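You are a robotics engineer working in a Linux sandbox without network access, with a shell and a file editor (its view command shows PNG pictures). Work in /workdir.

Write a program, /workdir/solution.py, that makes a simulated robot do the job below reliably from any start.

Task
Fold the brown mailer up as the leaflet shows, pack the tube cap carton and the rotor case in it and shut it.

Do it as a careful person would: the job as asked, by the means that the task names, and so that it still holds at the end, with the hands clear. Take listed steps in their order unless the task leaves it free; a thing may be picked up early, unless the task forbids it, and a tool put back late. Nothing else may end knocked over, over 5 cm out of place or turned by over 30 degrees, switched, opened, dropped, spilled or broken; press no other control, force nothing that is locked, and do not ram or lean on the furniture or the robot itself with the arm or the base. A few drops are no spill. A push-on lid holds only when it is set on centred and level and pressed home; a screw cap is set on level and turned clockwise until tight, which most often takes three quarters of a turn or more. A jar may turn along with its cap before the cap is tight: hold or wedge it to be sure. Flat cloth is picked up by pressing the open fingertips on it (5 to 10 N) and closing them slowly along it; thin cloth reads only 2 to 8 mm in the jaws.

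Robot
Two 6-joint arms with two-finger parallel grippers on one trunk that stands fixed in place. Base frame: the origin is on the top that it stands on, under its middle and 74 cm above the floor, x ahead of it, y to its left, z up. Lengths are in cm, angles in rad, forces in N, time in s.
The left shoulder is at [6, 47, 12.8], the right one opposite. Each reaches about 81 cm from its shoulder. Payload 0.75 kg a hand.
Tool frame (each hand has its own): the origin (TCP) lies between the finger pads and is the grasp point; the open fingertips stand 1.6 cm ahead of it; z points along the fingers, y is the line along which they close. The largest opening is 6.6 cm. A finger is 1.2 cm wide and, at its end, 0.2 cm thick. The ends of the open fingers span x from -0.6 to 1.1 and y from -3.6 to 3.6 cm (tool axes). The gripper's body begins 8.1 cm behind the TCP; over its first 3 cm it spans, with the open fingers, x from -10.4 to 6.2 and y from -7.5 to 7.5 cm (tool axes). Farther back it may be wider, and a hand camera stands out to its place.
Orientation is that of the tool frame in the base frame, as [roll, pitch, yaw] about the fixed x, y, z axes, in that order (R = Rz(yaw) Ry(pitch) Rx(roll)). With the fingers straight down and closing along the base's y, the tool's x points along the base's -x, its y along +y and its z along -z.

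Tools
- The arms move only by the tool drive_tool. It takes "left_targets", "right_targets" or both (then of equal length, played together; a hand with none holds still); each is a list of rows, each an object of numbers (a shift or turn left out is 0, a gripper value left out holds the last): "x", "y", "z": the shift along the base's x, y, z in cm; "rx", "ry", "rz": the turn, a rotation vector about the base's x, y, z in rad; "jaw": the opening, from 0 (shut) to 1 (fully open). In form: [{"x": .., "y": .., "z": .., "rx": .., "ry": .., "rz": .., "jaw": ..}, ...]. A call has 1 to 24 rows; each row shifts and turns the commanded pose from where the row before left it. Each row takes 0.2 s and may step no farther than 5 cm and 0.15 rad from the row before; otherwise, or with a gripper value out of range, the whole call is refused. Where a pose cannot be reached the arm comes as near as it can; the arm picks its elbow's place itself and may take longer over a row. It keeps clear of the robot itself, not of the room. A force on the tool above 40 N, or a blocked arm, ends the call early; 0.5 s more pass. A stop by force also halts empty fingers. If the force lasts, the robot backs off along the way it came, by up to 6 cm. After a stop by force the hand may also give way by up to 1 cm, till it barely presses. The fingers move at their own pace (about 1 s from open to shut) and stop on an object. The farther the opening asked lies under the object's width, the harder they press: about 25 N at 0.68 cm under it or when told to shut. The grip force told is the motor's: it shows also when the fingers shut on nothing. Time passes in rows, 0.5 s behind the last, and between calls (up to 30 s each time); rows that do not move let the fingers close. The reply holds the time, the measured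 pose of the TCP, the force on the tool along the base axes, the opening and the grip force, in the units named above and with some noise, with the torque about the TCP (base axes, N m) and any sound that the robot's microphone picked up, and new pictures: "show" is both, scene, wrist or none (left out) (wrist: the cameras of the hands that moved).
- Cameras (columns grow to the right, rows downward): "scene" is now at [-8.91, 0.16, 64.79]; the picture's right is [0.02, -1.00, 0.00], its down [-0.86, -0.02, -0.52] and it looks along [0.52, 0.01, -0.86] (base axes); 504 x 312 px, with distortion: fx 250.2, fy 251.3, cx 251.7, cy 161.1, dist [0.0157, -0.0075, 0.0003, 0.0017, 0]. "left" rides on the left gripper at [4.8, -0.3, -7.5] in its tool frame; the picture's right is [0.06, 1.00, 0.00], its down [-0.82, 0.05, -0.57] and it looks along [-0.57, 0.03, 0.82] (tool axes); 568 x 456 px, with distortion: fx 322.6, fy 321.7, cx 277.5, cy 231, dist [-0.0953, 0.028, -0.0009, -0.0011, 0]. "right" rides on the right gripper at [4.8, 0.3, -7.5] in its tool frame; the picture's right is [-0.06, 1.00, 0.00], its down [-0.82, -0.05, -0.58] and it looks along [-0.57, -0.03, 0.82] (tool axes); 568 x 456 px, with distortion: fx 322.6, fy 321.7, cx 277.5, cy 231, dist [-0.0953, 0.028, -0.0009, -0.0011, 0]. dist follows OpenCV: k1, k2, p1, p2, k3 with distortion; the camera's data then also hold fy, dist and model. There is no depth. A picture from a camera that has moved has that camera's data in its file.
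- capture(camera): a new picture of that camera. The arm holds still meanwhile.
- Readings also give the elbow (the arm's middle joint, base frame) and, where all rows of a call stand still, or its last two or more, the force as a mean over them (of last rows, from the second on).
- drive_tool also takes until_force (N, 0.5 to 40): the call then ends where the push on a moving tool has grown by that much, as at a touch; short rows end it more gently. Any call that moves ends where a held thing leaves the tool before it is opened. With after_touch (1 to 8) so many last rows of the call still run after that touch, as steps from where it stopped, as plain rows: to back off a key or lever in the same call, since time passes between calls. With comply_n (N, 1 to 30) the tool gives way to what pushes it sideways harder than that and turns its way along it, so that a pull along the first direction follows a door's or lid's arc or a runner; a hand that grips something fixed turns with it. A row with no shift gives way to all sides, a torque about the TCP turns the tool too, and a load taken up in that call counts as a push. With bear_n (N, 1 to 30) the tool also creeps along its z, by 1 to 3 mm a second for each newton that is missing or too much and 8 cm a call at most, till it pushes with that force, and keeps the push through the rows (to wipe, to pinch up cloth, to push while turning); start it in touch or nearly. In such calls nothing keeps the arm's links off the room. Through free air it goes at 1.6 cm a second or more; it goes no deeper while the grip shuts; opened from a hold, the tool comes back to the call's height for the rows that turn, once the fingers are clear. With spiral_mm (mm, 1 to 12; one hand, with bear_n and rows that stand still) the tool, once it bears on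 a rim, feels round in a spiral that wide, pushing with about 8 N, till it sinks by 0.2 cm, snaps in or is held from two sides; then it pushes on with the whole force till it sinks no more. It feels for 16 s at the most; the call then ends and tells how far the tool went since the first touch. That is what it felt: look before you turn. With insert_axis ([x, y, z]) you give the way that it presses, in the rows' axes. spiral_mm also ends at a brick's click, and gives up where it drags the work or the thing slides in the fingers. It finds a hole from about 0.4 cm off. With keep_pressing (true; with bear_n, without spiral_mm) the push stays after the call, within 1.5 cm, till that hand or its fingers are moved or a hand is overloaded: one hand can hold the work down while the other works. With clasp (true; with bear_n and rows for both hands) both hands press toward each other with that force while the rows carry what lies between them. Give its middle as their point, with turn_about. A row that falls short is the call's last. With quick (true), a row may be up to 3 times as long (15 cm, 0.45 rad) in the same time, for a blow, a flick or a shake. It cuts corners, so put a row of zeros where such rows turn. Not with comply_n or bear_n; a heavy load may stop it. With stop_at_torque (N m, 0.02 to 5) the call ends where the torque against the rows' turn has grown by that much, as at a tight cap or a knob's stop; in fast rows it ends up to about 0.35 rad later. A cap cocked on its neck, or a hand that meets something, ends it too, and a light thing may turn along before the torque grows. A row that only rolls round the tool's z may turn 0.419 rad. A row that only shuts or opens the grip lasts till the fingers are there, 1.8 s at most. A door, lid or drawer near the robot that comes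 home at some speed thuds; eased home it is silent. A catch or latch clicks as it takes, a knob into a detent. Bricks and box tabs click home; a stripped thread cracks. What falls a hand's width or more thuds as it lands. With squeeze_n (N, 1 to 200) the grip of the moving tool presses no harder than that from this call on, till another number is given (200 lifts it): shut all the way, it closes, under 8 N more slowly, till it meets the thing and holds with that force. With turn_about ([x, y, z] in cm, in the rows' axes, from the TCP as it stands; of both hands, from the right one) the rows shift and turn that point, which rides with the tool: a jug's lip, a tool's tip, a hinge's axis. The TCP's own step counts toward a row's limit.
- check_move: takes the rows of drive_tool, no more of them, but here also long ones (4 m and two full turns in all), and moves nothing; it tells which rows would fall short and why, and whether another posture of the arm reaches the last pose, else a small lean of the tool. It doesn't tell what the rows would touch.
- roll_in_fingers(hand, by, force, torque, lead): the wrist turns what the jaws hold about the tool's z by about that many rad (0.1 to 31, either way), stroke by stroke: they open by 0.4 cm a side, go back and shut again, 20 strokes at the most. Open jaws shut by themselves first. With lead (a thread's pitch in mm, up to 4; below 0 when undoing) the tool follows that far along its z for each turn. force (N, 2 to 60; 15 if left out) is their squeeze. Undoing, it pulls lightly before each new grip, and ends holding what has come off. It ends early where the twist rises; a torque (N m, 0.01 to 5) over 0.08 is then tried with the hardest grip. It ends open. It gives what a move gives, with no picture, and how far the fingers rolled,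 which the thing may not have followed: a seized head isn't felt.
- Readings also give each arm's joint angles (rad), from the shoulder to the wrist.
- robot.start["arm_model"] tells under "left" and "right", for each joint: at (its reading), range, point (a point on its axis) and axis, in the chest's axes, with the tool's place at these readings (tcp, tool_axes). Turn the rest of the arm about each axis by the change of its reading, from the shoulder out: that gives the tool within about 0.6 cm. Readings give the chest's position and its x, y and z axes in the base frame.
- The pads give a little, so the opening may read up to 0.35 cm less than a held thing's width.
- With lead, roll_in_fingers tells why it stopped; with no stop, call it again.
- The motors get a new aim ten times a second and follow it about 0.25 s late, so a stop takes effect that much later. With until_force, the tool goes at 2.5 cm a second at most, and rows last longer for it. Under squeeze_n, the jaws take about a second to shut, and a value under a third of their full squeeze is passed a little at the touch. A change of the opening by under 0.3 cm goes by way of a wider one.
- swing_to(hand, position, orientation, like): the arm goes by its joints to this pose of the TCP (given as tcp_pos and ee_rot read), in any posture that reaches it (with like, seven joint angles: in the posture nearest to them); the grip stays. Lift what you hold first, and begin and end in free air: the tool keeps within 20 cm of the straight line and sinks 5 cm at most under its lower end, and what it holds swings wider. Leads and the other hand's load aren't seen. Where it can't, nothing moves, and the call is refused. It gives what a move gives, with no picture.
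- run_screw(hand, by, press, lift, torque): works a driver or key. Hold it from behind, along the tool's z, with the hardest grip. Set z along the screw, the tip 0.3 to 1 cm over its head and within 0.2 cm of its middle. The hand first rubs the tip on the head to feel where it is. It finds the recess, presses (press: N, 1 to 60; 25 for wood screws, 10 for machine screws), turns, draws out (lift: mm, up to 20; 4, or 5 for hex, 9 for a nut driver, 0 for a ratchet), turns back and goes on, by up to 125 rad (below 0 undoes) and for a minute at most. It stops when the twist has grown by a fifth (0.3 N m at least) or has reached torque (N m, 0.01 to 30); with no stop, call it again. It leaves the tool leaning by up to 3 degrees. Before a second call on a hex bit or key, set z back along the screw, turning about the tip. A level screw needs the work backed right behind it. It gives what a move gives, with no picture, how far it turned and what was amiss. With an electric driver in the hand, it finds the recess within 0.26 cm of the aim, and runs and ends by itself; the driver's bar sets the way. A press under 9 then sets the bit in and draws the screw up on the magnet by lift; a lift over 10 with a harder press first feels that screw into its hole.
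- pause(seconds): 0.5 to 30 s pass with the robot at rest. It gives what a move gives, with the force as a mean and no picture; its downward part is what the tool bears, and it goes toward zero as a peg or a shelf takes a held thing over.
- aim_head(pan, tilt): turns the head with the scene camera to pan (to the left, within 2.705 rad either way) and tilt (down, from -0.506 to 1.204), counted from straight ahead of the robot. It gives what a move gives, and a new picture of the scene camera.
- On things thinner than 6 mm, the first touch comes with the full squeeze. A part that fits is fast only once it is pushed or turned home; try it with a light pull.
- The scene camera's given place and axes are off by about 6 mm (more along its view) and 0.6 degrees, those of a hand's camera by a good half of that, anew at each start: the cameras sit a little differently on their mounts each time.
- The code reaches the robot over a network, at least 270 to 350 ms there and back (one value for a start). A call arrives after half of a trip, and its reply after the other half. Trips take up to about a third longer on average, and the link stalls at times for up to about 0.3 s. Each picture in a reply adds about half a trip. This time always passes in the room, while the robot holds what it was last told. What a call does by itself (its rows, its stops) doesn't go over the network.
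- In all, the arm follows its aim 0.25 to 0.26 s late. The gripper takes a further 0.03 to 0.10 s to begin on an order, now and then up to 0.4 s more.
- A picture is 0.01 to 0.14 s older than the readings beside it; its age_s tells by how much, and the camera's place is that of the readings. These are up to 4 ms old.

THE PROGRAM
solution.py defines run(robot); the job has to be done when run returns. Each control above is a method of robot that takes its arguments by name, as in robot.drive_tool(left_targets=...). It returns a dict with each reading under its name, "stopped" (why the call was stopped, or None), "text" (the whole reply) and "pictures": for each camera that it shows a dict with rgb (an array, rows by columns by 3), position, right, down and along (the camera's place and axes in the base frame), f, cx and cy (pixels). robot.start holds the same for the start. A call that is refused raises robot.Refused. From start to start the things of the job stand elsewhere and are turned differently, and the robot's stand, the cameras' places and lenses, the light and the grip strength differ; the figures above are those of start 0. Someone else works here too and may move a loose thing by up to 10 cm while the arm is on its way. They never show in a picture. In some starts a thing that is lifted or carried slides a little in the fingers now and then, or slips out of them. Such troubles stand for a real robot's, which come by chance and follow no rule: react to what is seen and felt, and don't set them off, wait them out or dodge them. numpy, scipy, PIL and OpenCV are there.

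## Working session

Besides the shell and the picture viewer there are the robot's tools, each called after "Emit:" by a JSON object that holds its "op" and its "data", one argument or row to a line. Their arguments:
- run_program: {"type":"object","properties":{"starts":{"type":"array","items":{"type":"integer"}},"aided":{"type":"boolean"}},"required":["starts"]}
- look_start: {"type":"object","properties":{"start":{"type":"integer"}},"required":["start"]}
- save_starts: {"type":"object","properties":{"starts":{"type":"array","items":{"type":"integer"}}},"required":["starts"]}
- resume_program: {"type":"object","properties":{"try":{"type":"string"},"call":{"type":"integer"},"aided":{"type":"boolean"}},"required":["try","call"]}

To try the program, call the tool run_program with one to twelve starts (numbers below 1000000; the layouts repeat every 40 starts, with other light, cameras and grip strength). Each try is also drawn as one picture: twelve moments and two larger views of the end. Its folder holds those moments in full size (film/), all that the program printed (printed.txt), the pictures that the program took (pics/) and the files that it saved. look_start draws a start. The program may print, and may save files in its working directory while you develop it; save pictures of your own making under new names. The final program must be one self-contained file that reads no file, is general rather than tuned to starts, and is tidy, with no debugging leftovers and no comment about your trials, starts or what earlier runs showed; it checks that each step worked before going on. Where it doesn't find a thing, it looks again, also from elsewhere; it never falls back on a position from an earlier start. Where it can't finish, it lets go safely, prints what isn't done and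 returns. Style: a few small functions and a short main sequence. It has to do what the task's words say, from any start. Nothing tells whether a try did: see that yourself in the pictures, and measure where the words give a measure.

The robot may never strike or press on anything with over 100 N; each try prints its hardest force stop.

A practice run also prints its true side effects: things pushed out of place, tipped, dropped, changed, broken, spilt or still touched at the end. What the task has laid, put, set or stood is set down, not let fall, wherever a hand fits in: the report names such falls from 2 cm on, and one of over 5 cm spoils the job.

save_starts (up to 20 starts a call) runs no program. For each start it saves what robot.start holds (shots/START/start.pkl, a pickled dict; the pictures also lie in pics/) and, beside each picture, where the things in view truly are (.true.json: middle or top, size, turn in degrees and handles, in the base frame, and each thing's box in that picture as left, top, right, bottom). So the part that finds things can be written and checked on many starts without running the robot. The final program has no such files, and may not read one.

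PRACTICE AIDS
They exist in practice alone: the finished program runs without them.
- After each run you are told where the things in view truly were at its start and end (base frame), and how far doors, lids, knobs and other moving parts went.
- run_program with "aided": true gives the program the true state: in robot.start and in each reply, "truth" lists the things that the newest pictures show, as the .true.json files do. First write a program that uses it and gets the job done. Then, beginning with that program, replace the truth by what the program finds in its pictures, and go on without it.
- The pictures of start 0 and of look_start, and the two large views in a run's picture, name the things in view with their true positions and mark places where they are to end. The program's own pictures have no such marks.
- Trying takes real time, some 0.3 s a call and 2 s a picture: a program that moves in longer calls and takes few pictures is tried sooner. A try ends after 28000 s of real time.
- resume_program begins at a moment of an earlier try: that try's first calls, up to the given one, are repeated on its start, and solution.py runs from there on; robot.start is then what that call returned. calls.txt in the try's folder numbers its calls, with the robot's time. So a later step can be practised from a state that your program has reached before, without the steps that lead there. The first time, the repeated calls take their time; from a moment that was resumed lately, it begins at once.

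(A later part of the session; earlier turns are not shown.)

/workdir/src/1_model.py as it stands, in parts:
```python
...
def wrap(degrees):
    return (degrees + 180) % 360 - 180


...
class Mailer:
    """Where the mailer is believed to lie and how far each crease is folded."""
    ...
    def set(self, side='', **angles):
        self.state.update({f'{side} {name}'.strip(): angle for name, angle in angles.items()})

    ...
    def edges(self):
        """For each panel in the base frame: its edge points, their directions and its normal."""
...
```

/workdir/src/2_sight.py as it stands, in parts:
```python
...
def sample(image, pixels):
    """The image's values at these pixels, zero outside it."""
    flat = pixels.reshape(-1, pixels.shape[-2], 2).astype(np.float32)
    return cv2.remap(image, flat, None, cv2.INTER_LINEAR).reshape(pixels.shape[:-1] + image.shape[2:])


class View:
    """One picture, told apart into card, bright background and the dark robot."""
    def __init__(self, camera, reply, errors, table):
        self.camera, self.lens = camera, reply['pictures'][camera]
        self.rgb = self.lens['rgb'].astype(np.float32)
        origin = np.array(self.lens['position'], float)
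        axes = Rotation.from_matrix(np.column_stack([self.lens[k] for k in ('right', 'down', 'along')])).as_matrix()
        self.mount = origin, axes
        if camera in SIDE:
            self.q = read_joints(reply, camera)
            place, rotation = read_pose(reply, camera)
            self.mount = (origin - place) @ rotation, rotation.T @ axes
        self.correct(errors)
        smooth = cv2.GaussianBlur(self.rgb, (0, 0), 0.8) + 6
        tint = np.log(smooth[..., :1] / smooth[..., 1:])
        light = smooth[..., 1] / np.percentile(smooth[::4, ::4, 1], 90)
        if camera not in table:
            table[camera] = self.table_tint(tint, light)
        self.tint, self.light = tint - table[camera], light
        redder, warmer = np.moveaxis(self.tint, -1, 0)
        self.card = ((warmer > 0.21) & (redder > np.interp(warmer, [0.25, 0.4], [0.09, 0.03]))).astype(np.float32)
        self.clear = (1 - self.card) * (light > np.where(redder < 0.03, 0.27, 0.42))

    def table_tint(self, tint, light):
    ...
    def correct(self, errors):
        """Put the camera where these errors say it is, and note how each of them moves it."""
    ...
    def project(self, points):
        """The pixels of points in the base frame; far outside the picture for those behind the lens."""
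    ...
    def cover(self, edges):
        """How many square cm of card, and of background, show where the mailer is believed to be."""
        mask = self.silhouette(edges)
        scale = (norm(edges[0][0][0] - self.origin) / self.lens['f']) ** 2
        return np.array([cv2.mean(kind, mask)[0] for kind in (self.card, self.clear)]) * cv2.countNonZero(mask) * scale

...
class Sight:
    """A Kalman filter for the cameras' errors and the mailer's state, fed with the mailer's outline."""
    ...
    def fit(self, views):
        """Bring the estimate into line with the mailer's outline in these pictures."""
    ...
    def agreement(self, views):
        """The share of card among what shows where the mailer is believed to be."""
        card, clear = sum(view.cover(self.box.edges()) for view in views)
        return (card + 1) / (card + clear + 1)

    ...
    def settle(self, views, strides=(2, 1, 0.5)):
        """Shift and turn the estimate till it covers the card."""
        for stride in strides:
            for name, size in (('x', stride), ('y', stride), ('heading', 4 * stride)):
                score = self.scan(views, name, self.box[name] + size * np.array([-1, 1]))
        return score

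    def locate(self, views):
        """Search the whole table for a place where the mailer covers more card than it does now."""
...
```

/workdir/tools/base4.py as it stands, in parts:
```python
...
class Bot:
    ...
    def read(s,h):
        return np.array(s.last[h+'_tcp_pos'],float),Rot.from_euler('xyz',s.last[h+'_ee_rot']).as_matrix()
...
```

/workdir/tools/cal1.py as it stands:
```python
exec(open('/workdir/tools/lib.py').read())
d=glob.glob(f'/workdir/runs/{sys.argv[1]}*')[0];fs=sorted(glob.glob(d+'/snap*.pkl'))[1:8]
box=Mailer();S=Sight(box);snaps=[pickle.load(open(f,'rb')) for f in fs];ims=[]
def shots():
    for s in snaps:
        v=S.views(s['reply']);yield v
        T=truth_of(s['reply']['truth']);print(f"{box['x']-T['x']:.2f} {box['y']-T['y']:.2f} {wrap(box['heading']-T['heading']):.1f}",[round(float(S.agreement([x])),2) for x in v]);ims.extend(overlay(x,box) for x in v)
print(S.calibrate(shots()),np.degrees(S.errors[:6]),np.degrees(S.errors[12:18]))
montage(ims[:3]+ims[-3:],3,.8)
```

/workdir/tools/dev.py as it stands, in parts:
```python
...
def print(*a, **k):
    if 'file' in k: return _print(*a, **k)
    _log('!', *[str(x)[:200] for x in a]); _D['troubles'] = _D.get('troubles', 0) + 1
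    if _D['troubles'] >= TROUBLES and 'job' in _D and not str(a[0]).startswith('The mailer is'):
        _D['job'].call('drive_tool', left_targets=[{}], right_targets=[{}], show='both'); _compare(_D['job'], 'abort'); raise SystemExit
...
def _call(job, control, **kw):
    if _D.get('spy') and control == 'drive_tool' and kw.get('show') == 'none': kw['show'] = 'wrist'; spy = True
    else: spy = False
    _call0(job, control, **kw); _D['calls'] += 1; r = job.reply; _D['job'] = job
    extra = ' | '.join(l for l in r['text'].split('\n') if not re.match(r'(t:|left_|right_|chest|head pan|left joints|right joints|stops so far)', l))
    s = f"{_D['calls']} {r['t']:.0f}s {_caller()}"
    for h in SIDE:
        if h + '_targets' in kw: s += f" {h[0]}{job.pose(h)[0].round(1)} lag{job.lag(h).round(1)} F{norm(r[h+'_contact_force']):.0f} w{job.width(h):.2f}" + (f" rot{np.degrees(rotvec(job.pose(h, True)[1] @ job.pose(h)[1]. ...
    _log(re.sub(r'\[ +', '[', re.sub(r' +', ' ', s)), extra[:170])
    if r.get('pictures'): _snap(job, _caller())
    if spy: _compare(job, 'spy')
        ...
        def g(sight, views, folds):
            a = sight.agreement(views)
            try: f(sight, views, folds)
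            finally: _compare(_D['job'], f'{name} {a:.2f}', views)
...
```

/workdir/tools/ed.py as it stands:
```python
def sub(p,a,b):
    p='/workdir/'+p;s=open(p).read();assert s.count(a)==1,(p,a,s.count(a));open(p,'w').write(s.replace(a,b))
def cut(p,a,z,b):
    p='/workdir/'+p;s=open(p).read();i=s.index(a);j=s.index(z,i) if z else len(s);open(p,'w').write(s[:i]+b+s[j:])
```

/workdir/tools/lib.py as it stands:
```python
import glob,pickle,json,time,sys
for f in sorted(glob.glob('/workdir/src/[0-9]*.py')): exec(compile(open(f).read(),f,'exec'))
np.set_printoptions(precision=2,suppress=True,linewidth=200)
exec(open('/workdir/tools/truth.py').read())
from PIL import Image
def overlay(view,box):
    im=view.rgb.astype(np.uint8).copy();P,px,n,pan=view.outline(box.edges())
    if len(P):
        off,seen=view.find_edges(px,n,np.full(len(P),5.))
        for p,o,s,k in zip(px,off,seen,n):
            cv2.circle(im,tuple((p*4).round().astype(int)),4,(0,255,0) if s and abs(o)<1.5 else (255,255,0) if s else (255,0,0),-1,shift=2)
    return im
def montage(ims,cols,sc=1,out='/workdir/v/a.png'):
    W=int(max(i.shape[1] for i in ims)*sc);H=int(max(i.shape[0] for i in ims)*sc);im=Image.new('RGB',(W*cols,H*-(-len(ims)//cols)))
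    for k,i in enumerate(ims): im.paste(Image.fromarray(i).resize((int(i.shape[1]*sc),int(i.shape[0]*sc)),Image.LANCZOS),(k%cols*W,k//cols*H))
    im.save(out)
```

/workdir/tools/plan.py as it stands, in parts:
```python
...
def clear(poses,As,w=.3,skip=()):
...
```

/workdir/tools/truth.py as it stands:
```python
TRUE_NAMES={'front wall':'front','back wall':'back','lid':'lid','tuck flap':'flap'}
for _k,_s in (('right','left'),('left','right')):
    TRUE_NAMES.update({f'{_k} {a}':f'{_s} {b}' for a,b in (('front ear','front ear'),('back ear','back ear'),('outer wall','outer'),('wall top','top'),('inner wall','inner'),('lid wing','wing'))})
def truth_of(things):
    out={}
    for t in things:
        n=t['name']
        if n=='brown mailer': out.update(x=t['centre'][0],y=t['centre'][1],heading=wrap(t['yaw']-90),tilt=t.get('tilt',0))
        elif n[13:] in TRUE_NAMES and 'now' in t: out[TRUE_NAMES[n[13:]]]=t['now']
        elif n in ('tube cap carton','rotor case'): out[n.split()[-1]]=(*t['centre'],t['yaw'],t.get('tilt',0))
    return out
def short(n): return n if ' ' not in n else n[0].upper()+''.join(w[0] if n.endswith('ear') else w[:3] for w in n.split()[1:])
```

```bash
cd /workdir && for d in runs/062*; do echo -n "${d##*start}: "; grep -A1 -E 'grip<crease' $d/log.txt | grep -v '^--' | paste - - | sed -E 's/.*grip<crease (.)\[([-0-9.]+) [^]]*\] lag\[[^ ]* +[^ ]* +([^ ]*) ?\] F([0-9]+) w([0-9.]+) rot.*\t.* w([0-9.]+).*/\1\2:z\3 F\4 w\5>\6;/' | cut -c1-40 | tr '\n' ' '; echo; done; cat > tools/show.py <<'E'
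"""show.py RUN n[cams] ... : overlay of the belief at snapshot time; e.g. 17l 18lrs"""
exec(open('/workdir/tools/lib.py').read())
d=glob.glob(f'/workdir/runs/{sys.argv[1]}')[0];ims=[];sc=1;cols=3
for a in sys.argv[2:]:
    if a[0]=='x': sc=float(a[1:]);continue
    if a[0]=='c': cols=int(a[1:]);continue
    n,c=re.match(r'(\d+)(\w*)',a).groups();s=pickle.load(open(f'{d}/snap{int(n):03d}.pkl','rb'));b=Mailer();b.state=s['box']
    for cam in sorted(s['reply']['pictures']):
        if not c or cam[0] in c:
            v=View(cam,s['reply'],s['errors'],s['table']);im=v.rgb.astype(np.uint8) if 'n' in c else overlay(v,b);im=np.ascontiguousarray(im);cv2.putText(im,f'{n}{cam[0]}',(3,14),0,.5,(255,0,0),1);ims.append(im)
montage(ims,min(cols,len(ims)),sc)
E
python3 tools/cal1.py 062_start30; cp v/a.png v/b.png; python3 tools/cal1.py 062_start3 ; python3 tools/show.py 062_start30 2 5 9 17 x.7 c4
```

```text
12: l2.5:z0. F21 w6.21>5.82; r2.5:z-0. F23 w6.07>5.77; r4.7:z-0.1 F29 w6.12>5.91; r4.7:z-0. F25 w6.33>0.00; r4.7:z-0.1 F31 w6.37>0.00; 
19: l2.5:z-0. F22 w6.15>5.79; r2.5:z0. F22 w6.18>5.76; r4.7:z-0. F29 w6.21>0.00; r4.7:z-0. F29 w6.21>0.00; r4.7:z-0. F29 w6.36>0.00; 
21: l2.5:z-0.1 F18 w6.05>5.74; r2.5:z0. F22 w5.77>5.49; r4.7:z0. F30 w6.40>0.00; r4.7:z0. F29 w6.33>0.00; r4.7:z0. F30 w6.40>0.00; 
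25: l2.5:z0.1 F23 w6.04>5.74; r2.5:z-0.1 F22 w5.98>5.39; r4.7:z-0. F28 w6.39>0.00; r4.7:z-0.1 F29 w6.51>0.00; r4.7:z-0.1 F31 w6.54>0.00; 
3: l2.5:z0. F23 w5.96>5.63; r2.5:z0. F20 w5.92>5.51; r4.7:z-0.1 F29 w6.32>0.00; r4.7:z-0.1 F29 w6.41>0.00; r4.7:z-0.1 F30 w6.48>0.00; 
30: 
36: l2.5:z-0.1 F20 w6.05>0.00; l2.5:z-0.1 F22 w6.05>0.00; l2.5:z-0.1 F20 w6.02>5.34; r2.5:z-0.1 F17 w6.11>5.41; r4.7:z-0.2 F30 w6.30>0.00; 
37: l2.5:z-0.1 F23 w6.02>5.73; r2.5:z-0.1 F16 w5.95>5.66; r4.7:z-0.2 F29 w6.08>0.00; r4.7:z-0.2 F26 w6.21>0.00; r4.7:z-0.2 F26 w6.24>5.60; l-16.8:z0.1 F19 w5.09>4.83; 
7.57 -7.54 134.9 [0.85, 0.92, 0.83]
7.66 -7.34 134.5 [0.79, 0.81, 0.83]
7.67 -7.38 134.6 [0.81, 0.79, 0.83]
7.64 -7.48 134.8 [0.87, 0.65, 0.84]
7.65 -7.51 134.8 [0.82, 0.82, 0.83]
7.69 -7.54 134.8 [0.83, 0.75, 0.87]
7.69 -7.58 134.7 [0.81, 0.78, 0.83]
True [-0.26  1.03 -0.24  3.79  1.42 -0.67] [ 0.64 -0.41  1.28  2.63 -1.72 -1.97]
-0.22 0.19 -0.4 [0.88, 0.92, 0.82]
-0.63 -0.00 -0.7 [0.96, 0.97, 0.82]
-0.69 -0.11 -0.8 [0.89, 0.92, 0.82]
-0.71 -0.23 -0.8 [0.88, 0.93, 0.82]
-0.67 -0.12 -0.8 [0.99, 0.98, 0.82]
-0.72 -0.12 -0.7 [0.98, 0.98, 0.82]
-0.73 -0.12 -0.7 [0.86, 0.91, 0.82]
True [ 1.19  0.21 -0.66 -1.21  1.52 -5.04] [ 0.31  0.23 -0.28 -1.76  3.11  0.41]
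```

View /workdir/v/b.png

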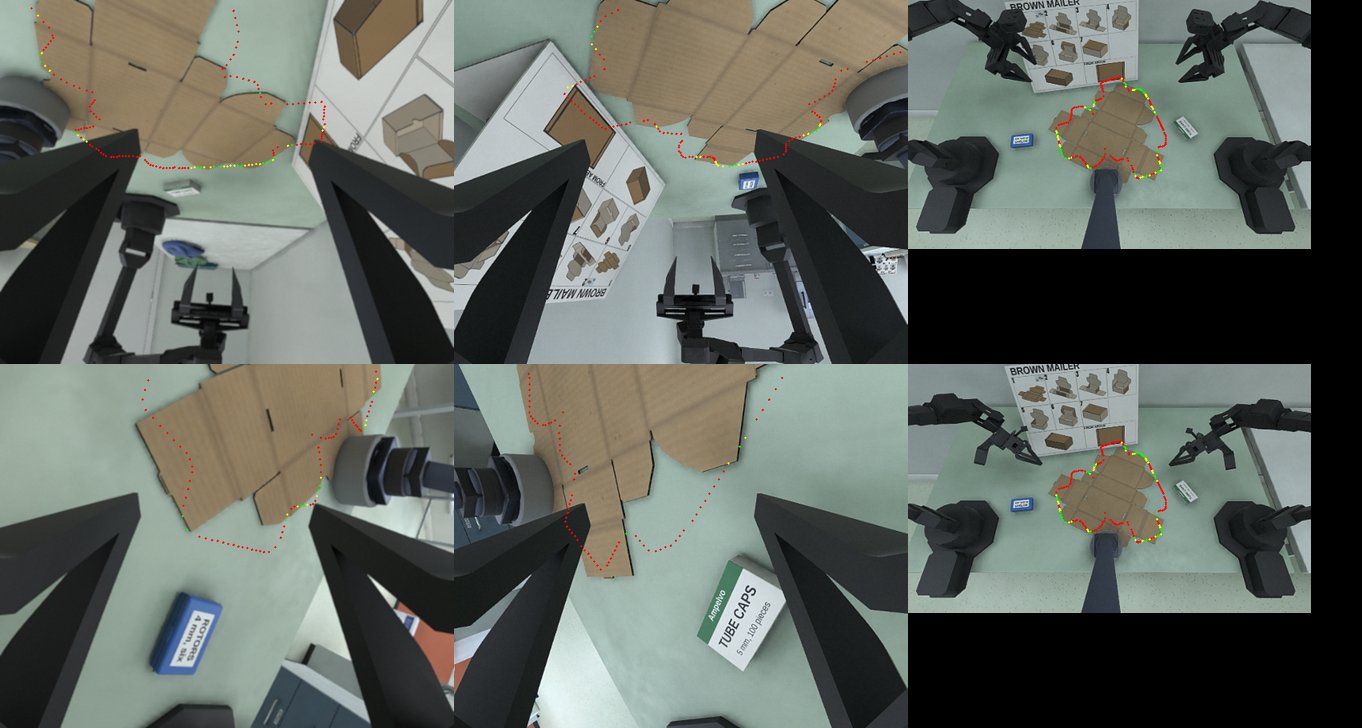

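```bash
cd /workdir; python3 - <<'E'
exec(open('/workdir/tools/lib.py').read())
for d in sorted(glob.glob('runs/06[12]*')):
    s=pickle.load(open(d+'/snap002.pkl','rb'));v=View('scene',s['reply'],np.zeros(30),{});T=truth_of(s['reply']['truth'])
    px=v.project(np.array([[2,0,0],[3,2,0],[0,-2,0],[-2,0,0.]]));b=Mailer();b.set(x=T['x'],y=T['y'],heading=T['heading']);S=Sight(b)
    print(d[5:],sample(v.tint,px).round(2).tolist(),sample(v.light,px).round(2),'true',round(S.settle([v])),round(S.agreement([v]),2))
E
```

```text
061_start15 [[0.009999999776482582, -0.20000000298023224], [0.05000000074505806, -0.11999999731779099], [-0.0, -0.20999999344348907], [0.009999999776482582, -0.20999999344348907]] [0.36 0.3  0.35 0.35] true 807 0.97
061_start19 [[0.009999999776482582, -0.20000000298023224], [0.029999999329447746, -0.17000000178813934], [0.07000000029802322, -0.09000000357627869], [0.03999999910593033, -0.1899999976158142]] [0.42 0.38 0.27 0.42] true 721 0.83
061_start2 [[0.029999999329447746, -0.20000000298023224], [0.05999999865889549, -0.10999999940395355], [0.009999999776482582, -0.1599999964237213], [0.019999999552965164, -0.20999999344348907]] [0.39 0.38 0.29 0.41] true 812 0.89
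061_start25 [[0.019999999552965164, -0.20999999344348907], [0.05000000074505806, -0.12999999523162842], [0.009999999776482582, -0.2199999988079071], [0.009999999776482582, -0.2199999988079071]] [0.38 0.32 0.42 0.4 ] true 980 0.95
061_start37 [[0.029999999329447746, -0.20000000298023224], [0.05999999865889549, -0.09000000357627869], [0.029999999329447746, -0.15000000596046448], [0.019999999552965164, -0.2199999988079071]] [0.43 0.38 0.3  0.43] true 838 0.9
061_start8 [[0.019999999552965164, -0.20999999344348907], [0.05999999865889549, -0.07000000029802322], [0.019999999552965164, -0.17000000178813934], [0.029999999329447746, -0.23000000417232513]] [0.4  0.33 0.4  0.39] true 863 0.94
062_start12 [[-0.009999999776482582, -0.25], [0.03999999910593033, -0.18000000715255737], [-0.03999999910593033, -0.2800000011920929], [-0.029999999329447746, -0.28999999165534973]] [0.39 0.32 0.43 0.41] true 818 0.86
062_start19 [[0.019999999552965164, -0.20000000298023224], [0.029999999329447746, -0.1599999964237213], [0.05999999865889549, -0.10000000149011612], [0.03999999910593033, -0.1899999976158142]] [0.42 0.39 0.27 0.42] true 716 0.83
062_start21 [[0.019999999552965164, -0.2199999988079071], [0.05000000074505806, -0.07999999821186066], [0.03999999910593033, -0.18000000715255737], [0.009999999776482582, -0.23999999463558197]] [0.41 0.34 0.41 0.41] true 933 0.91
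062_start25 [[0.019999999552965164, -0.20999999344348907], [0.05000000074505806, -0.14000000059604645], [0.009999999776482582, -0.2199999988079071], [0.019999999552965164, -0.2199999988079071]] [0.39 0.32 0.42 0.4 ] true 977 0.95
062_start3 [[0.009999999776482582, -0.20999999344348907], [0.03999999910593033, -0.11999999731779099], [0.019999999552965164, -0.18000000715255737], [0.019999999552965164, -0.20999999344348907]] [0.43 0.39 0.4  0.43] true 678 0.81
062_start30 [[0.03999999910593033, -0.15000000596046448], [0.05999999865889549, -0.09000000357627869], [0.019999999552965164, -0.20999999344348907], [0.029999999329447746, -0.18000000715255737]] [0.36 0.33 0.35 0.38] true 710 0.93
062_start36 [[0.009999999776482582, -0.20999999344348907], [0.03999999910593033, -0.14000000059604645], [0.03999999910593033, -0.17000000178813934], [0.019999999552965164, -0.23000000417232513]] [0.42 0.36 0.34 0.42] true 834 0.89
062_start37 [[0.029999999329447746, -0.20000000298023224], [0.05999999865889549, -0.09000000357627869], [0.03999999910593033, -0.15000000596046448], [0.019999999552965164, -0.2199999988079071]] [0.43 0.38 0.3  0.43] true 839 0.9
```

```bash
cd /workdir && python3 - <<'E'
exec(open('/workdir/tools/ed.py').read())
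sub('src/2_sight.py',"""        self.clear = (1 - self.card) * (light > np.where(redder < 0.03, 0.27, 0.42))
""","""        self.clear = (1 - self.card) * (light > np.select([warmer < -0.07, redder < 0.03], [0.55, 0.27], 0.42))
""")
E
python3 - <<'E'
exec(open('/workdir/tools/lib.py').read())
d='runs/062_start30';s=pickle.load(open(d+'/snap002.pkl','rb'));v=View('scene',s['reply'],np.zeros(30),{});T=truth_of(s['reply']['truth'])
b=Mailer();S=Sight(b);S.errors=np.zeros(30);S.covariance=np.zeros((30+len(b.state),)*2)
s0=Sight.settle
def st(self,views):
    a=[round(b[k]) for k in ('x','y','heading')];r=s0(self,views);print(a,[round(b[k]) for k in ('x','y','heading')],round(r));return r
Sight.settle=st;S.locate([v]);print(T['x'],T['y'],T['heading'])
b.set(x=T['x'],y=T['y'],heading=T['heading'])
montage([overlay(v,b),(np.dstack([v.card,v.clear,0*v.card])*255).astype(np.uint8)],2,1.3)
E
```

```text
[0, 0, 0] [4, 2, 8] -275
[17, -5, -96] [17, -4, -96] 680
[14, 0, 168] [14, 2, 154] 707
[14, 3, 144] [14, 2, 154] 713
[13, 2, 156] [14, 2, 154] 713
14.4 0.8 154.0
```

View /workdir/v/a.png

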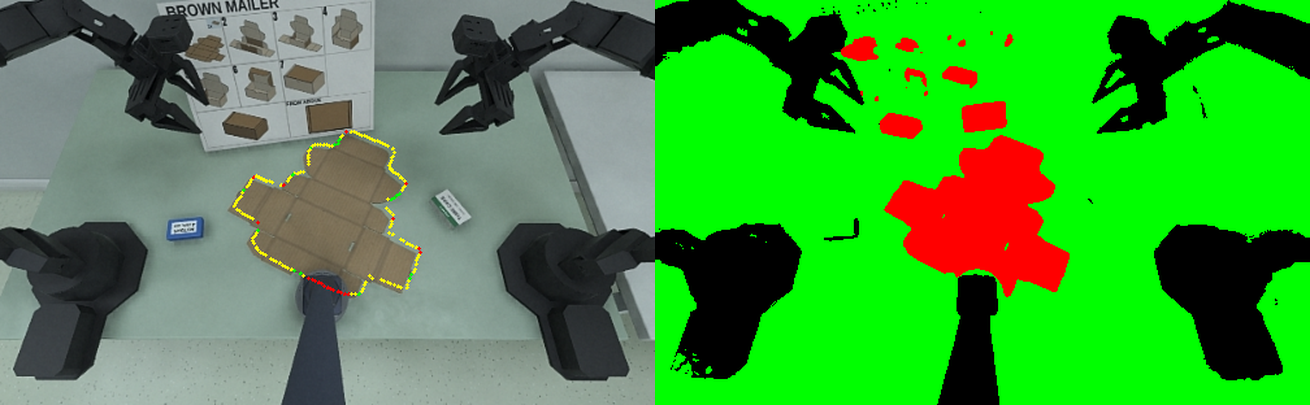

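```bash
cd /workdir && python3 - <<'E'
exec(open('/workdir/tools/ed.py').read())
sub('src/2_sight.py',"norm(edges[0][0][0] - self.origin)","norm(20 * U - self.origin)")
E
python3 - <<'E'
exec(open('/workdir/tools/lib.py').read())
s0=Sight.settle;res=[]
def st(self,views):
    r=s0(self,views);res.append((r,self.box['heading'],self.agreement(views)));return r
Sight.settle=st
R=[(d[5:],(s:=pickle.load(open(d+'/snap002.pkl','rb')))['reply'],truth_of(s['reply']['truth'])) for d in sorted(glob.glob('runs/062*'))]
R+=[(L,pickle.load(open(f'shots/{L}/start.pkl','rb')),truth_of(json.load(open(f'shots/{L}/pics/000_scene.true.json'))['things'])) for L in range(40)]
for n,r,T in R:
    v=View('scene',r,np.zeros(30),{});b=Mailer();S=Sight(b);S.errors=np.zeros(30);S.covariance=np.zeros((30+len(b.state),)*2);res.clear();S.locate([v]);S.fit([v]);v.correct(S.errors)
    w=[x for x in res[1:] if abs(wrap(x[1]-T['heading']))>25]
    print(n,f"{wrap(b['heading']-T['heading']):.0f} {S.agreement([v]):.2f}",f"({max(w)[0]/max(res)[0]:.2f} {max(w)[2]:.2f})" if w else '',end='; ')
E
for r in 30 3 19; do python3 tools/cal1.py 062_start$r | tail -2; done; grep -h -E 'follow|glance' runs/062_start37/log.txt | wc -l
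```

```text
062_start12 -0 0.92 (0.79 0.82); 062_start19 0 0.93 (0.70 0.80); 062_start21 0 0.95 (0.78 0.84); 062_start25 0 0.94 (0.77 0.85); 062_start3 -1 0.91 (0.75 0.80); 062_start30 0 0.94 (0.77 0.84); 062_start36 -1 0.90 (0.81 0.83); 062_start37 -0 0.93 (0.74 0.83); 0 0 0.94 (0.76 0.84); 1 0 0.94 (0.75 0.83); 2 -1 0.93 (0.76 0.83); 3 -1 0.91 (0.75 0.80); 4 -0 0.91 (0.79 0.82); 5 -0 0.95 (0.76 0.85); 6 0 0.94 (0.78 0.84); 7 1 0.94 (0.79 0.84); 8 1 0.95 (0.76 0.84); 9 -0 0.93 (0.77 0.85); 10 0 0.94 (0.77 0.84); 11 0 0.94 (0.76 0.83); 12 0 0.92 (0.80 0.82); 13 -0 0.95 (0.75 0.85); 14 0 0.93 (0.79 0.84); 15 -1 0.96 (0.76 0.85); 16 -0 0.92 (0.81 0.83); 17 0 0.95 (0.77 0.85); 18 1 0.95 (0.76 0.85); 19 -0 0.93 (0.68 0.80); 20 0 0.93 (0.76 0.81); 21 0 0.95 (0.78 0.84); 22 0 0.93 (0.79 0.84); 23 -0 0.94 (0.78 0.85); 24 1 0.95 (0.79 0.87); 25 0 0.95 (0.77 0.85); 26 -1 0.94 (0.74 0.82); 27 1 0.95 (0.78 0.85); 28 0 0.95 (0.75 0.83); 29 0 0.91 (0.81 0.83); 30 0 0.94 (0.77 0.84); 31 1 0.96 (0.78 0.86); 32 0 0.95 (0.77 0.84); 33 0 0.96 (0.80 0.86); 34 -0 0.93 (0.73 0.82); 35 0 0.93 (0.74 0.80); 36 -1 0.89 (0.82 0.83); 37 0 0.94 (0.75 0.83); 38 -1 0.96 (0.77 0.86); 39 0 0.95 (0.76 0.85); -0.20 0.00 0.8 [0.95, 0.98, 0.94]
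True [-0.98 -0.76  0.08  2.11  2.17 -0.32] [ 0.09 -0.28  0.45  2.53 -1.95 -0.04]
-0.75 -0.13 -0.7 [0.86, 0.91, 0.92]
True [ 1.21  0.24 -0.69 -1.21  1.54 -5.02] [ 0.33  0.21 -0.26 -1.77  3.11  0.41]
0.21 0.16 0.8 [0.89, 0.87, 0.91]
True [ 0.29  0.5  -0.41 -3.62  1.52 -1.65] [ 1.35  0.55 -0.76 -2.02 -1.36  2.03]
27
```

```bash
cd /workdir && wc -l src/*.py && cat src/1_model.py src/4_moves.py
```

```text
  287 src/1_model.py
  253 src/2_sight.py
   48 src/3_items.py
  172 src/4_moves.py
  132 src/5_skills.py
  258 src/6_steps.py
  120 src/7_packing.py
   66 src/8_main.py
 1336 total
"""Folds the brown mailer as its leaflet shows, packs the carton and the case in it and shuts it.

Lengths are in cm and forces in N. Fold and lean angles are in degrees, joint angles in rad.
Moves are given in the mailer's frame: u towards its front wall, v to the left, z up.
"""
import re
from typing import NamedTuple

import cv2
import numpy as np
from numpy.linalg import norm
from scipy.ndimage import uniform_filter1d
from scipy.spatial.transform import Rotation

U, V, Z = np.eye(3)
SIDE = {'left': 1, 'right': -1}
OTHER = {'left': 'right', 'right': 'left'}


class Trouble(Exception):
    """A step cannot go on as it was planned."""


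# ---------------------------------------------------------------- geometry

def cos(degrees):
    return np.cos(np.radians(degrees))


def sin(degrees):
    return np.sin(np.radians(degrees))


def tan(degrees):
    return np.tan(np.radians(degrees))


def unit(vector):
    return np.asarray(vector, float) / norm(vector)


def spin(vector):
    """The rotation matrix of a rotation vector."""
    return cv2.Rodrigues(np.asarray(vector, float))[0]


def turn(axis, degrees):
    return spin(axis * np.radians(degrees))


def rotvec(rotation):
    return Rotation.from_matrix(rotation).as_rotvec()


def wrap(degrees):
    return (degrees + 180) % 360 - 180


def tool(fingers, jaws):
    """Tool axes with z along `fingers` and y as near to `jaws` as that allows."""
    z = unit(fingers)
    x = unit(np.cross(jaws, z))
    return np.column_stack([x, np.cross(z, x), z])


def lean(forward, leftward, jaws):
    """Tool axes of a hand that points down and leans so many degrees along u and v."""
    return tool([-tan(forward), -tan(leftward), -1], jaws)


class Hinge:
    """A crease through `point`, whose panel lies along `outward` while it is flat."""

    def __init__(self, point, outward):
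        self.point, self.outward = np.array(point, float), outward
        self.axis = np.cross(outward, Z)

    def along(self, angle):
        return self.outward * cos(angle) + Z * sin(angle)

    def normal(self, angle):
        return self.along(angle + 90)

    def at(self, angle, radius, above=0.):
        return self.point + radius * self.along(angle) + above * self.normal(angle)

    def hand(self, angle, flip=1, slant=0):
        """Tool axes with the fingers in the panel's plane, pointing at the crease."""
        return tool(-self.along(angle) - tan(slant) * self.axis, flip * self.normal(angle))


# ---------------------------------------------------------------- the arms

LIMITS = np.array([[-3.05, 3.05], [-1.81, 1.22], [0.035, 3.1], [-3.05, 3.05], [-1.83, 2.19], [-3.05, 3.05]])
FLANGE = np.array([[0., 0, 1], [0, 1, 0], [-1, 0, 0]])
WRIST_TO_TCP = 19.97
TIP = np.array([0, 0, 1.6])
STIFFNESS = np.array([215, 265, 227, 30, 37, 30]) * 100.       # N cm per rad
STICTION = np.array([1.67, 3.45, 7.8, 2.49, 3.11, 2.71]) / 1000  # rad


def shoulder(hand):
    return np.array([6, 47 * SIDE[hand], 12.8])


def chain(hand, q):
    """The tool's place and axes, and a point on each joint's axis and that axis."""
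    k, root = -SIDE[hand], shoulder(hand)
    column = spin(Z * k * q[0])
    upper = column @ spin(V * q[1])
    fore = upper @ spin(V * (q[2] - np.pi / 2))
    rolled = fore @ spin(U * k * q[3])
    bent = rolled @ spin(V * q[4])
    elbow = root + upper @ [6, 0, 30]
    wrist = elbow + 30 * fore[:, 0]
    points = np.array([root, root, elbow, wrist, wrist, wrist])
    axes = np.array([k * Z, column[:, 1], column[:, 1], k * fore[:, 0], rolled[:, 1], k * bent[:, 0]])
    return wrist + WRIST_TO_TCP * bent[:, 0], bent @ spin(U * k * q[5]) @ FLANGE, points, axes


def forward(hand, q):
    return chain(hand, q)[:2]


def jacobian(hand, q, tip):
    place, rotation, points, axes = chain(hand, q)
    return np.vstack([np.cross(axes, place + rotation @ tip - points).T, axes.T])


def inverse(hand, place, rotation, wrist):
    """Joint angles for a tool pose, the wrist bent down (1) or up (-1); None out of reach."""
    k, upper = -SIDE[hand], np.hypot(6, 30)
    x, y, z = place - WRIST_TO_TCP * rotation[:, 2] - shoulder(hand)
    reach = norm([x, y, z])
    if not 7 < reach < upper + 29.7:
        return None
    rise, swivel = np.arctan2(z, np.hypot(x, y)), np.arctan2(y, x)
    q2 = np.pi / 2 - rise - np.arccos((upper ** 2 + reach ** 2 - 900) / (2 * upper * reach)) - np.arctan2(6, 30)
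    pitch = np.arccos((900 + reach ** 2 - upper ** 2) / (60 * reach)) - rise
    m = (spin(Z * swivel) @ spin(V * pitch)).T @ rotation @ FLANGE.T
    q = np.array([k * swivel, q2, np.pi / 2 + pitch - q2, k * np.arctan2(wrist * m[1, 0], -wrist * m[2, 0]),
                  wrist * np.arccos(np.clip(m[0, 0], -1, 1)), k * np.arctan2(wrist * m[0, 1], wrist * m[0, 2])])
    return q if np.all((LIMITS[:, 0] <= q) & (q <= LIMITS[:, 1])) else None


def lead(hand, q, way):
    """How far the soft joints must be aimed beyond q for their sag and their friction."""
    _, rotation, points, axes = chain(hand, q)

    def moment(point):
        return -np.cross(axes, point - points)[:, 2] / 100

    wrist = points[3]
    load = (6.63 * moment(points[2]) * [1, 1, 0, 0, 0, 0] + 12 * moment(wrist) * [1, 1, 1, 0, 0, 0]
            + moment(wrist + 91 * rotation[:, 2] - 7.85 * rotation[:, 0]) - moment(wrist))
    return (way * abs(load) * [0, 1.45, 0, 0, 0, 0] - load * [0, 2.66, 2.44, 7.56, 2.52, 0]) / 1000 + way * STICTION


def read_pose(reply, hand):
    return np.array(reply[f'{hand}_tcp_pos'], float), Rotation.from_euler('xyz', reply[f'{hand}_ee_rot']).as_matrix()


def read_joints(reply, hand):
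    """The joint readings, made finer by the reading of the tool's pose."""
    q = np.delete(np.array(reply[f'{hand}_joint angles'], float), 2)
    place, rotation = read_pose(reply, hand)
    near, turned = forward(hand, q)
    scale = np.repeat([1, 20], 3)
    slope = jacobian(hand, q, np.zeros(3)) * scale[:, None]
    miss = np.r_[place - near, rotvec(rotation @ turned.T)] * scale
    return q + np.linalg.solve(slope.T @ slope + np.eye(6), slope.T @ miss)


# ---------------------------------------------------------------- the mailer

HALF_CARD = 0.15


def blank():
    """Each panel of the flat blank: its parent, its crease and its outline."""
    def mirrored(*half):
        return np.vstack([half, np.array(half)[::-1] * [1, -1]])

    def crease(outward, distance):
        return Hinge(outward * distance + HALF_CARD * Z, outward)

    panels = {'base': (None, None, mirrored((5.16, 8.33), (-5.16, 8.33))),
              'front': ('base', crease(U, 5.16), mirrored((5.16, 8), (11, 8), (11, 1.05))),
              'back': ('base', crease(-U, 5.16), mirrored((-5.16, 8), (-11.02, 8))),
              'lid': ('back', crease(-U, 11.02), mirrored((-11.02, 7.35), (-20.98, 7.35))),
              'flap': ('lid', crease(-U, 20.98), mirrored((-20.98, 6.8), (-24.6, 6.78), (-25.8, 6.2), (-26.3, 5)))}
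    ear = np.array([(5.35, 8), (10.8, 8), (10.65, 10.2), (9.2, 12.7), (5.7, 12.7), (5.35, 12.35)])
    wing = [(-11.3, 7.2), (-11.9, 9), (-12.9, 10.3), (-14.2, 11.3), (-15.7, 12.1), (-18.6, 12.1), (-20.4, 7.2)]
    inner = [(4.85, 14.92), (4.55, 20.5), (0.9, 20.5), (0.9, 20.7), (-0.9, 20.7), (-0.9, 20.5), (-4.55, 20.5),
             (-4.85, 14.92)]
    for side, s in SIDE.items():
        for name, parent, distance, outline in (
                ('front ear', 'front', 8, ear),
                ('back ear', 'back', 8, ear * [-1, 1]),
                ('wing', 'lid', 7.2, wing),
                ('outer', 'base', 8.33, [(5.25, 8.33), (5.25, 14.23), (-5.25, 14.23), (-5.25, 8.33)]),
                ('top', f'{side} outer', 14.23, [(4.85, 14.23), (4.85, 14.92), (-4.85, 14.92), (-4.85, 14.23)]),
                ('inner', f'{side} top', 14.92, inner)):
            panels[f'{side} {name}'] = parent, crease(s * V, distance), np.array(outline) * [1, s]
    return panels


def edge_points(outline):
    """Points along an outline, with the edge's direction at each (zero at the corners)."""
    points, directions = [], []
    for start, end in zip(outline, np.roll(outline, -1, 0)):
        length = norm(end - start)
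        for step in np.r_[0, np.arange(0.4, length - 0.3, 0.7)]:
            points.append([*(start + (end - start) * step / length), HALF_CARD])
            directions.append([*((end - start) / length * (step > 0)), 0])
    return np.array(points), np.array(directions)


PANELS = blank()
FOLDS = list(PANELS)[1:]
EDGES = {name: edge_points(outline) for name, (_, _, outline) in PANELS.items()}


def lineage(name):
    """The folds that move a panel."""
    return [] if name == 'base' else lineage(PANELS[name][0]) + [name]


class Mailer:
    """Where the mailer is believed to lie and how far each crease is folded."""

    def __init__(self):
        self.state = dict.fromkeys(['x', 'y', 'heading'] + FOLDS, 0.)

    def __getitem__(self, name):
        return self.state[name]

    def set(self, side='', **angles):
        self.state.update({f'{side} {name}'.strip(): angle for name, angle in angles.items()})

    @property
    def centre(self):
        return np.array([self['x'], self['y'], 0])

    @property
    def axes(self):
        return turn(Z, self['heading'])

    def to_base(self, point):
        return self.centre + np.asarray(point, float) @ self.axes.T

    def from_base(self, point):
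        return (np.asarray(point, float) - self.centre) @ self.axes

    def place(self, name, changes=()):
        """The rotation and the shift that take a panel from the flat blank to where it stands."""
        angles = {**self.state, **dict(changes)}
        rotation, shift = np.eye(3), np.zeros(3)
        for fold in lineage(name):
            hinge = PANELS[fold][1]
            bend = turn(hinge.axis, angles[fold])
            rotation, shift = rotation @ bend, shift + rotation @ (hinge.point - bend @ hinge.point)
        return rotation, shift

    def on(self, name, u, v, above=0., changes=()):
        """Where the point (u, v) of the flat blank is, `above` its middle layer on the inner side."""
        rotation, shift = self.place(name, changes)
        return rotation @ [u, v, HALF_CARD + above] + shift

    def edges(self):
        """For each panel in the base frame: its edge points, their directions and its normal."""
        found, centre, axes = [], self.centre, self.axes
        for name, (points, directions) in EDGES.items():
            rotation, shift = self.place(name)
            rotation = axes @ rotation
            found.append((points @ rotation.T + axes @ shift + centre, directions @ rotation.T, rotation[:, 2]))
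        return found

    def twists(self):
        """The motion (turn, shift of the origin) that one unit of each entry of the state causes."""
        lines = [(Z, self.centre)]
        for name in FOLDS:
            rotation, shift = self.place(name)
            hinge = PANELS[name][1]
            lines.append((self.axes @ rotation @ hinge.axis, self.to_base(rotation @ hinge.point + shift)))
        turns = np.radians([np.r_[axis, np.cross(point, axis)] for axis, point in lines])
        return np.vstack([np.r_[0, 0, 0, U], np.r_[0, 0, 0, V], turns])


# ---------------------------------------------------------------- moving

OPEN = 6.6
FULL_SQUEEZE = 200
ROWS_PER_CALL = 24


class Goal(NamedTuple):
    """A pose of the fingertips, with the opening and the push to have there; None keeps what is."""
    point: np.ndarray = None
    axes: np.ndarray = None
    jaw: float = None
    force: np.ndarray = 0 * Z
    stride: float = 2.


class Arm:
    """What one arm was last told, in its true joint angles."""

    def __init__(self, hand, reply):
        self.hand, self.offsets, self.tip, self.jaw = hand, np.zeros(6), TIP, OPEN
        self.halt(reply)

    def measured(self, reply):
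        return read_joints(reply, self.hand) + self.offsets

    def halt(self, reply):
        """Take note of a stop, which leaves the commanded pose only roughly known."""
        self.q, self.way, self.force, self.unsure = self.measured(reply), np.zeros(6), 0 * Z, True
        self.command = forward(self.hand, self.q - self.offsets + lead(self.hand, self.q, self.way))

    def row(self, q, force, jaw):
        """The row that brings the soft joints to q, with this push at the fingertips."""
        self.way = np.clip(self.way + (q - self.q) / 0.002, -1, 1)
        self.q, self.force, self.jaw = q, force, jaw
        push = force @ jacobian(self.hand, q, self.tip)[:3] / STIFFNESS
        place, rotation = forward(self.hand, q - self.offsets + lead(self.hand, q, self.way) + push)
        shift, twist = place - self.command[0], rotvec(rotation @ self.command[1].T)
        share = 1 / max(1, norm(shift) / 4.95, norm(twist) / 0.149)
        self.command = self.command[0] + share * shift, spin(share * twist) @ self.command[1]
        values = np.r_[share * shift, share * twist, np.clip(jaw / OPEN, 0, 1)]
        return dict(zip(('x', 'y', 'z', 'rx', 'ry', 'rz', 'jaw'), values.tolist()))


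class Job:
    """The robot, what is known about the mailer and the items, and moves in the mailer's frame."""

    def __init__(self, robot):
        self.robot, self.reply, self.box = robot, robot.start, Mailer()
        self.sight = Sight(self.box)
        self.arms = {hand: Arm(hand, self.reply) for hand in SIDE}
        self.packed = {}

    def call(self, control, **arguments):
        try:
            self.reply = getattr(self.robot, control)(**arguments)
        except self.robot.Refused as refusal:
            raise Trouble(f'{control} was refused: {refusal}') from None

    def width(self, hand):
        return self.reply[f'{hand}_grip_width']

    def pose(self, hand, measured=False):
        """The fingertips' place and axes as last told, or as measured."""
        arm = self.arms[hand]
        place, rotation = forward(hand, arm.measured(self.reply) if measured else arm.q)
        return self.box.from_base(place + rotation @ arm.tip), self.box.axes.T @ rotation

    def lag(self, hand):
        return self.pose(hand, measured=True)[0] - self.pose(hand)[0]

    def fixed(self, point, axes, jaw=OPEN):
        """The goal for a pose that is given in the base frame."""
        return Goal(self.box.from_base(point), self.box.axes.T @ axes, jaw)

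    def joints(self, hand, point, axes, wrist):
        rotation = self.box.axes @ axes
        q = inverse(hand, self.box.to_base(point) - rotation @ self.arms[hand].tip, rotation, wrist)
        if q is None:
            raise Trouble(f'the {hand} hand cannot reach')
        return q

    def plan(self, hand, goals):
        """The joint angles, push and opening for each row of straight moves through these goals."""
        arm, plan = self.arms[hand], []
        last = Goal(*self.pose(hand), arm.jaw, arm.force @ self.box.axes)
        for goal in goals:
            goal = Goal(*(old if new is None else new for old, new in zip(last, goal)))
            shift, twist, push = goal.point - last.point, rotvec(goal.axes @ last.axes.T), goal.force - last.force
            count = 1 + int(max(norm(shift) / goal.stride, norm(twist) / 0.11, norm(push) / 5))
            for k in np.arange(1, count + 1) / count:
                q = self.joints(hand, last.point + k * shift, spin(k * twist) @ last.axes, np.sign(arm.q[4]))
                plan.append((q, self.box.axes @ (last.force + k * push), last.jaw + k * (goal.jaw - last.jaw)))
            last = goal
        if abs(np.diff([arm.q] + [q for q, _, _ in plan], axis=0)).max() > 0.8:
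            raise Trouble(f'the {hand} wrist cannot follow')
        return plan

    def route(self, hand, goal, tip=TIP, wrist=1):
        """A plan that goes by the joints through free air, after a swing where the arm needs one."""
        arm = self.arms[hand]
        arm.tip = tip
        q = self.joints(hand, goal.point, goal.axes, wrist)
        if arm.unsure or wrist * arm.q[4] < 0:
            self.swing(hand, self.joints(hand, np.maximum(goal.point, [-np.inf, -np.inf, 10]), goal.axes, wrist))
        poses = [forward(hand, between) for between in np.linspace(arm.q, q, 21)]
        count = 1 + int(20 * max(max(norm(b[0] - a[0]) / 4, norm(rotvec(b[1] @ a[1].T)) / 0.13)
                                 for a, b in zip(poses, poses[1:])))
        return [(between, 0 * Z, goal.jaw) for between in np.linspace(arm.q, q, count + 1)[1:]]

    def swing(self, hand, q):
        arm = self.arms[hand]
        place, rotation = forward(hand, q - arm.offsets)
        self.call('swing_to', hand=hand, position=place.tolist(), like=np.insert(q, 2, 0).tolist(),
                  orientation=Rotation.from_matrix(rotation).as_euler('xyz').tolist())
        if self.reply['stopped']:
            self.halt()
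            raise Trouble(self.reply['stopped'])
        arm.way, arm.q, arm.command, arm.unsure = np.sign(q - arm.q), q, (place, rotation), False

    def halt(self):
        for arm in self.arms.values():
            arm.halt(self.reply)

    def play(self, plans, wait=1, show='none', stops=3, **options):
        """Run these hands' plans together. Go on after a harmless stop; raise Trouble after any other."""
        count = max(map(len, plans.values())) + wait
        plans = {hand: plan + plan[-1:] * (count - len(plan)) for hand, plan in plans.items()}
        for first in range(0, count, ROWS_PER_CALL):
            end = first + ROWS_PER_CALL
            rows = {f'{hand}_targets': [self.arms[hand].row(*state) for state in plan[first:end]]
                    for hand, plan in plans.items()}
            self.call('drive_tool', **rows, **options, show=show if end >= count else 'none')
            stopped, cut = self.reply['stopped'], re.search(r'row (\d+).*', self.reply['text'])
            if stopped or cut:
                reached = first + (int(cut[1]) - 1 if cut else 0)
                rest = {hand: plans[hand][reached:] if hand in plans else [(arm.q, arm.force, arm.jaw)]
                        for hand, arm in self.arms.items()}
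                self.halt()
                if not stops or (stopped and 'left the tool' not in stopped):
                    raise Trouble(stopped or cut[0])
                return self.play(rest, 1, show, stops - 1, **options)

    def move(self, hand, *goals, **options):
        self.play({hand: self.plan(hand, goals)}, **options)

    def to_post(self, hand, x, y, z, forward_lean, outward_lean, roll):
        """The route to a pose for looking, which is given for the left hand and mirrored for the right."""
        s = SIDE[hand]
        axes = lean(forward_lean, s * outward_lean, s * U) @ turn(Z, s * roll)
        return self.route(hand, self.fixed([x, s * y, z], axes))

    def look_from(self, *pose):
        self.play({hand: self.to_post(hand, *pose) for hand in SIDE}, 2, 'both')
        return self.sight.views(self.reply)

    def survey(self, folds=()):
        """Take the hands out of the way, and measure where the mailer is and how far these folds stand."""
        self.sight.follow(self.look_from(*LOOKOUT), folds)

    def approach(self, hand, goal, tip=TIP, wrist=1, folds=()):
        """Travel to a goal near the mailer and measure the mailer once more from there."""
        self.play({hand: self.route(hand, goal, tip, wrist)}, 2, 'wrist')
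        self.sight.glance(self.sight.views(self.reply), folds)

    def grip(self, hand, least=0.1, most=0.7, force=0 * Z, squeeze=FULL_SQUEEZE):
        """Shut the jaws, and make sure by their width that they hold the right thing."""
        self.move(hand, Goal(jaw=0, force=force), wait=3, squeeze_n=squeeze)
        if not least < self.width(hand) < most:
            raise Trouble(f'the {hand} hand missed its grip')
```

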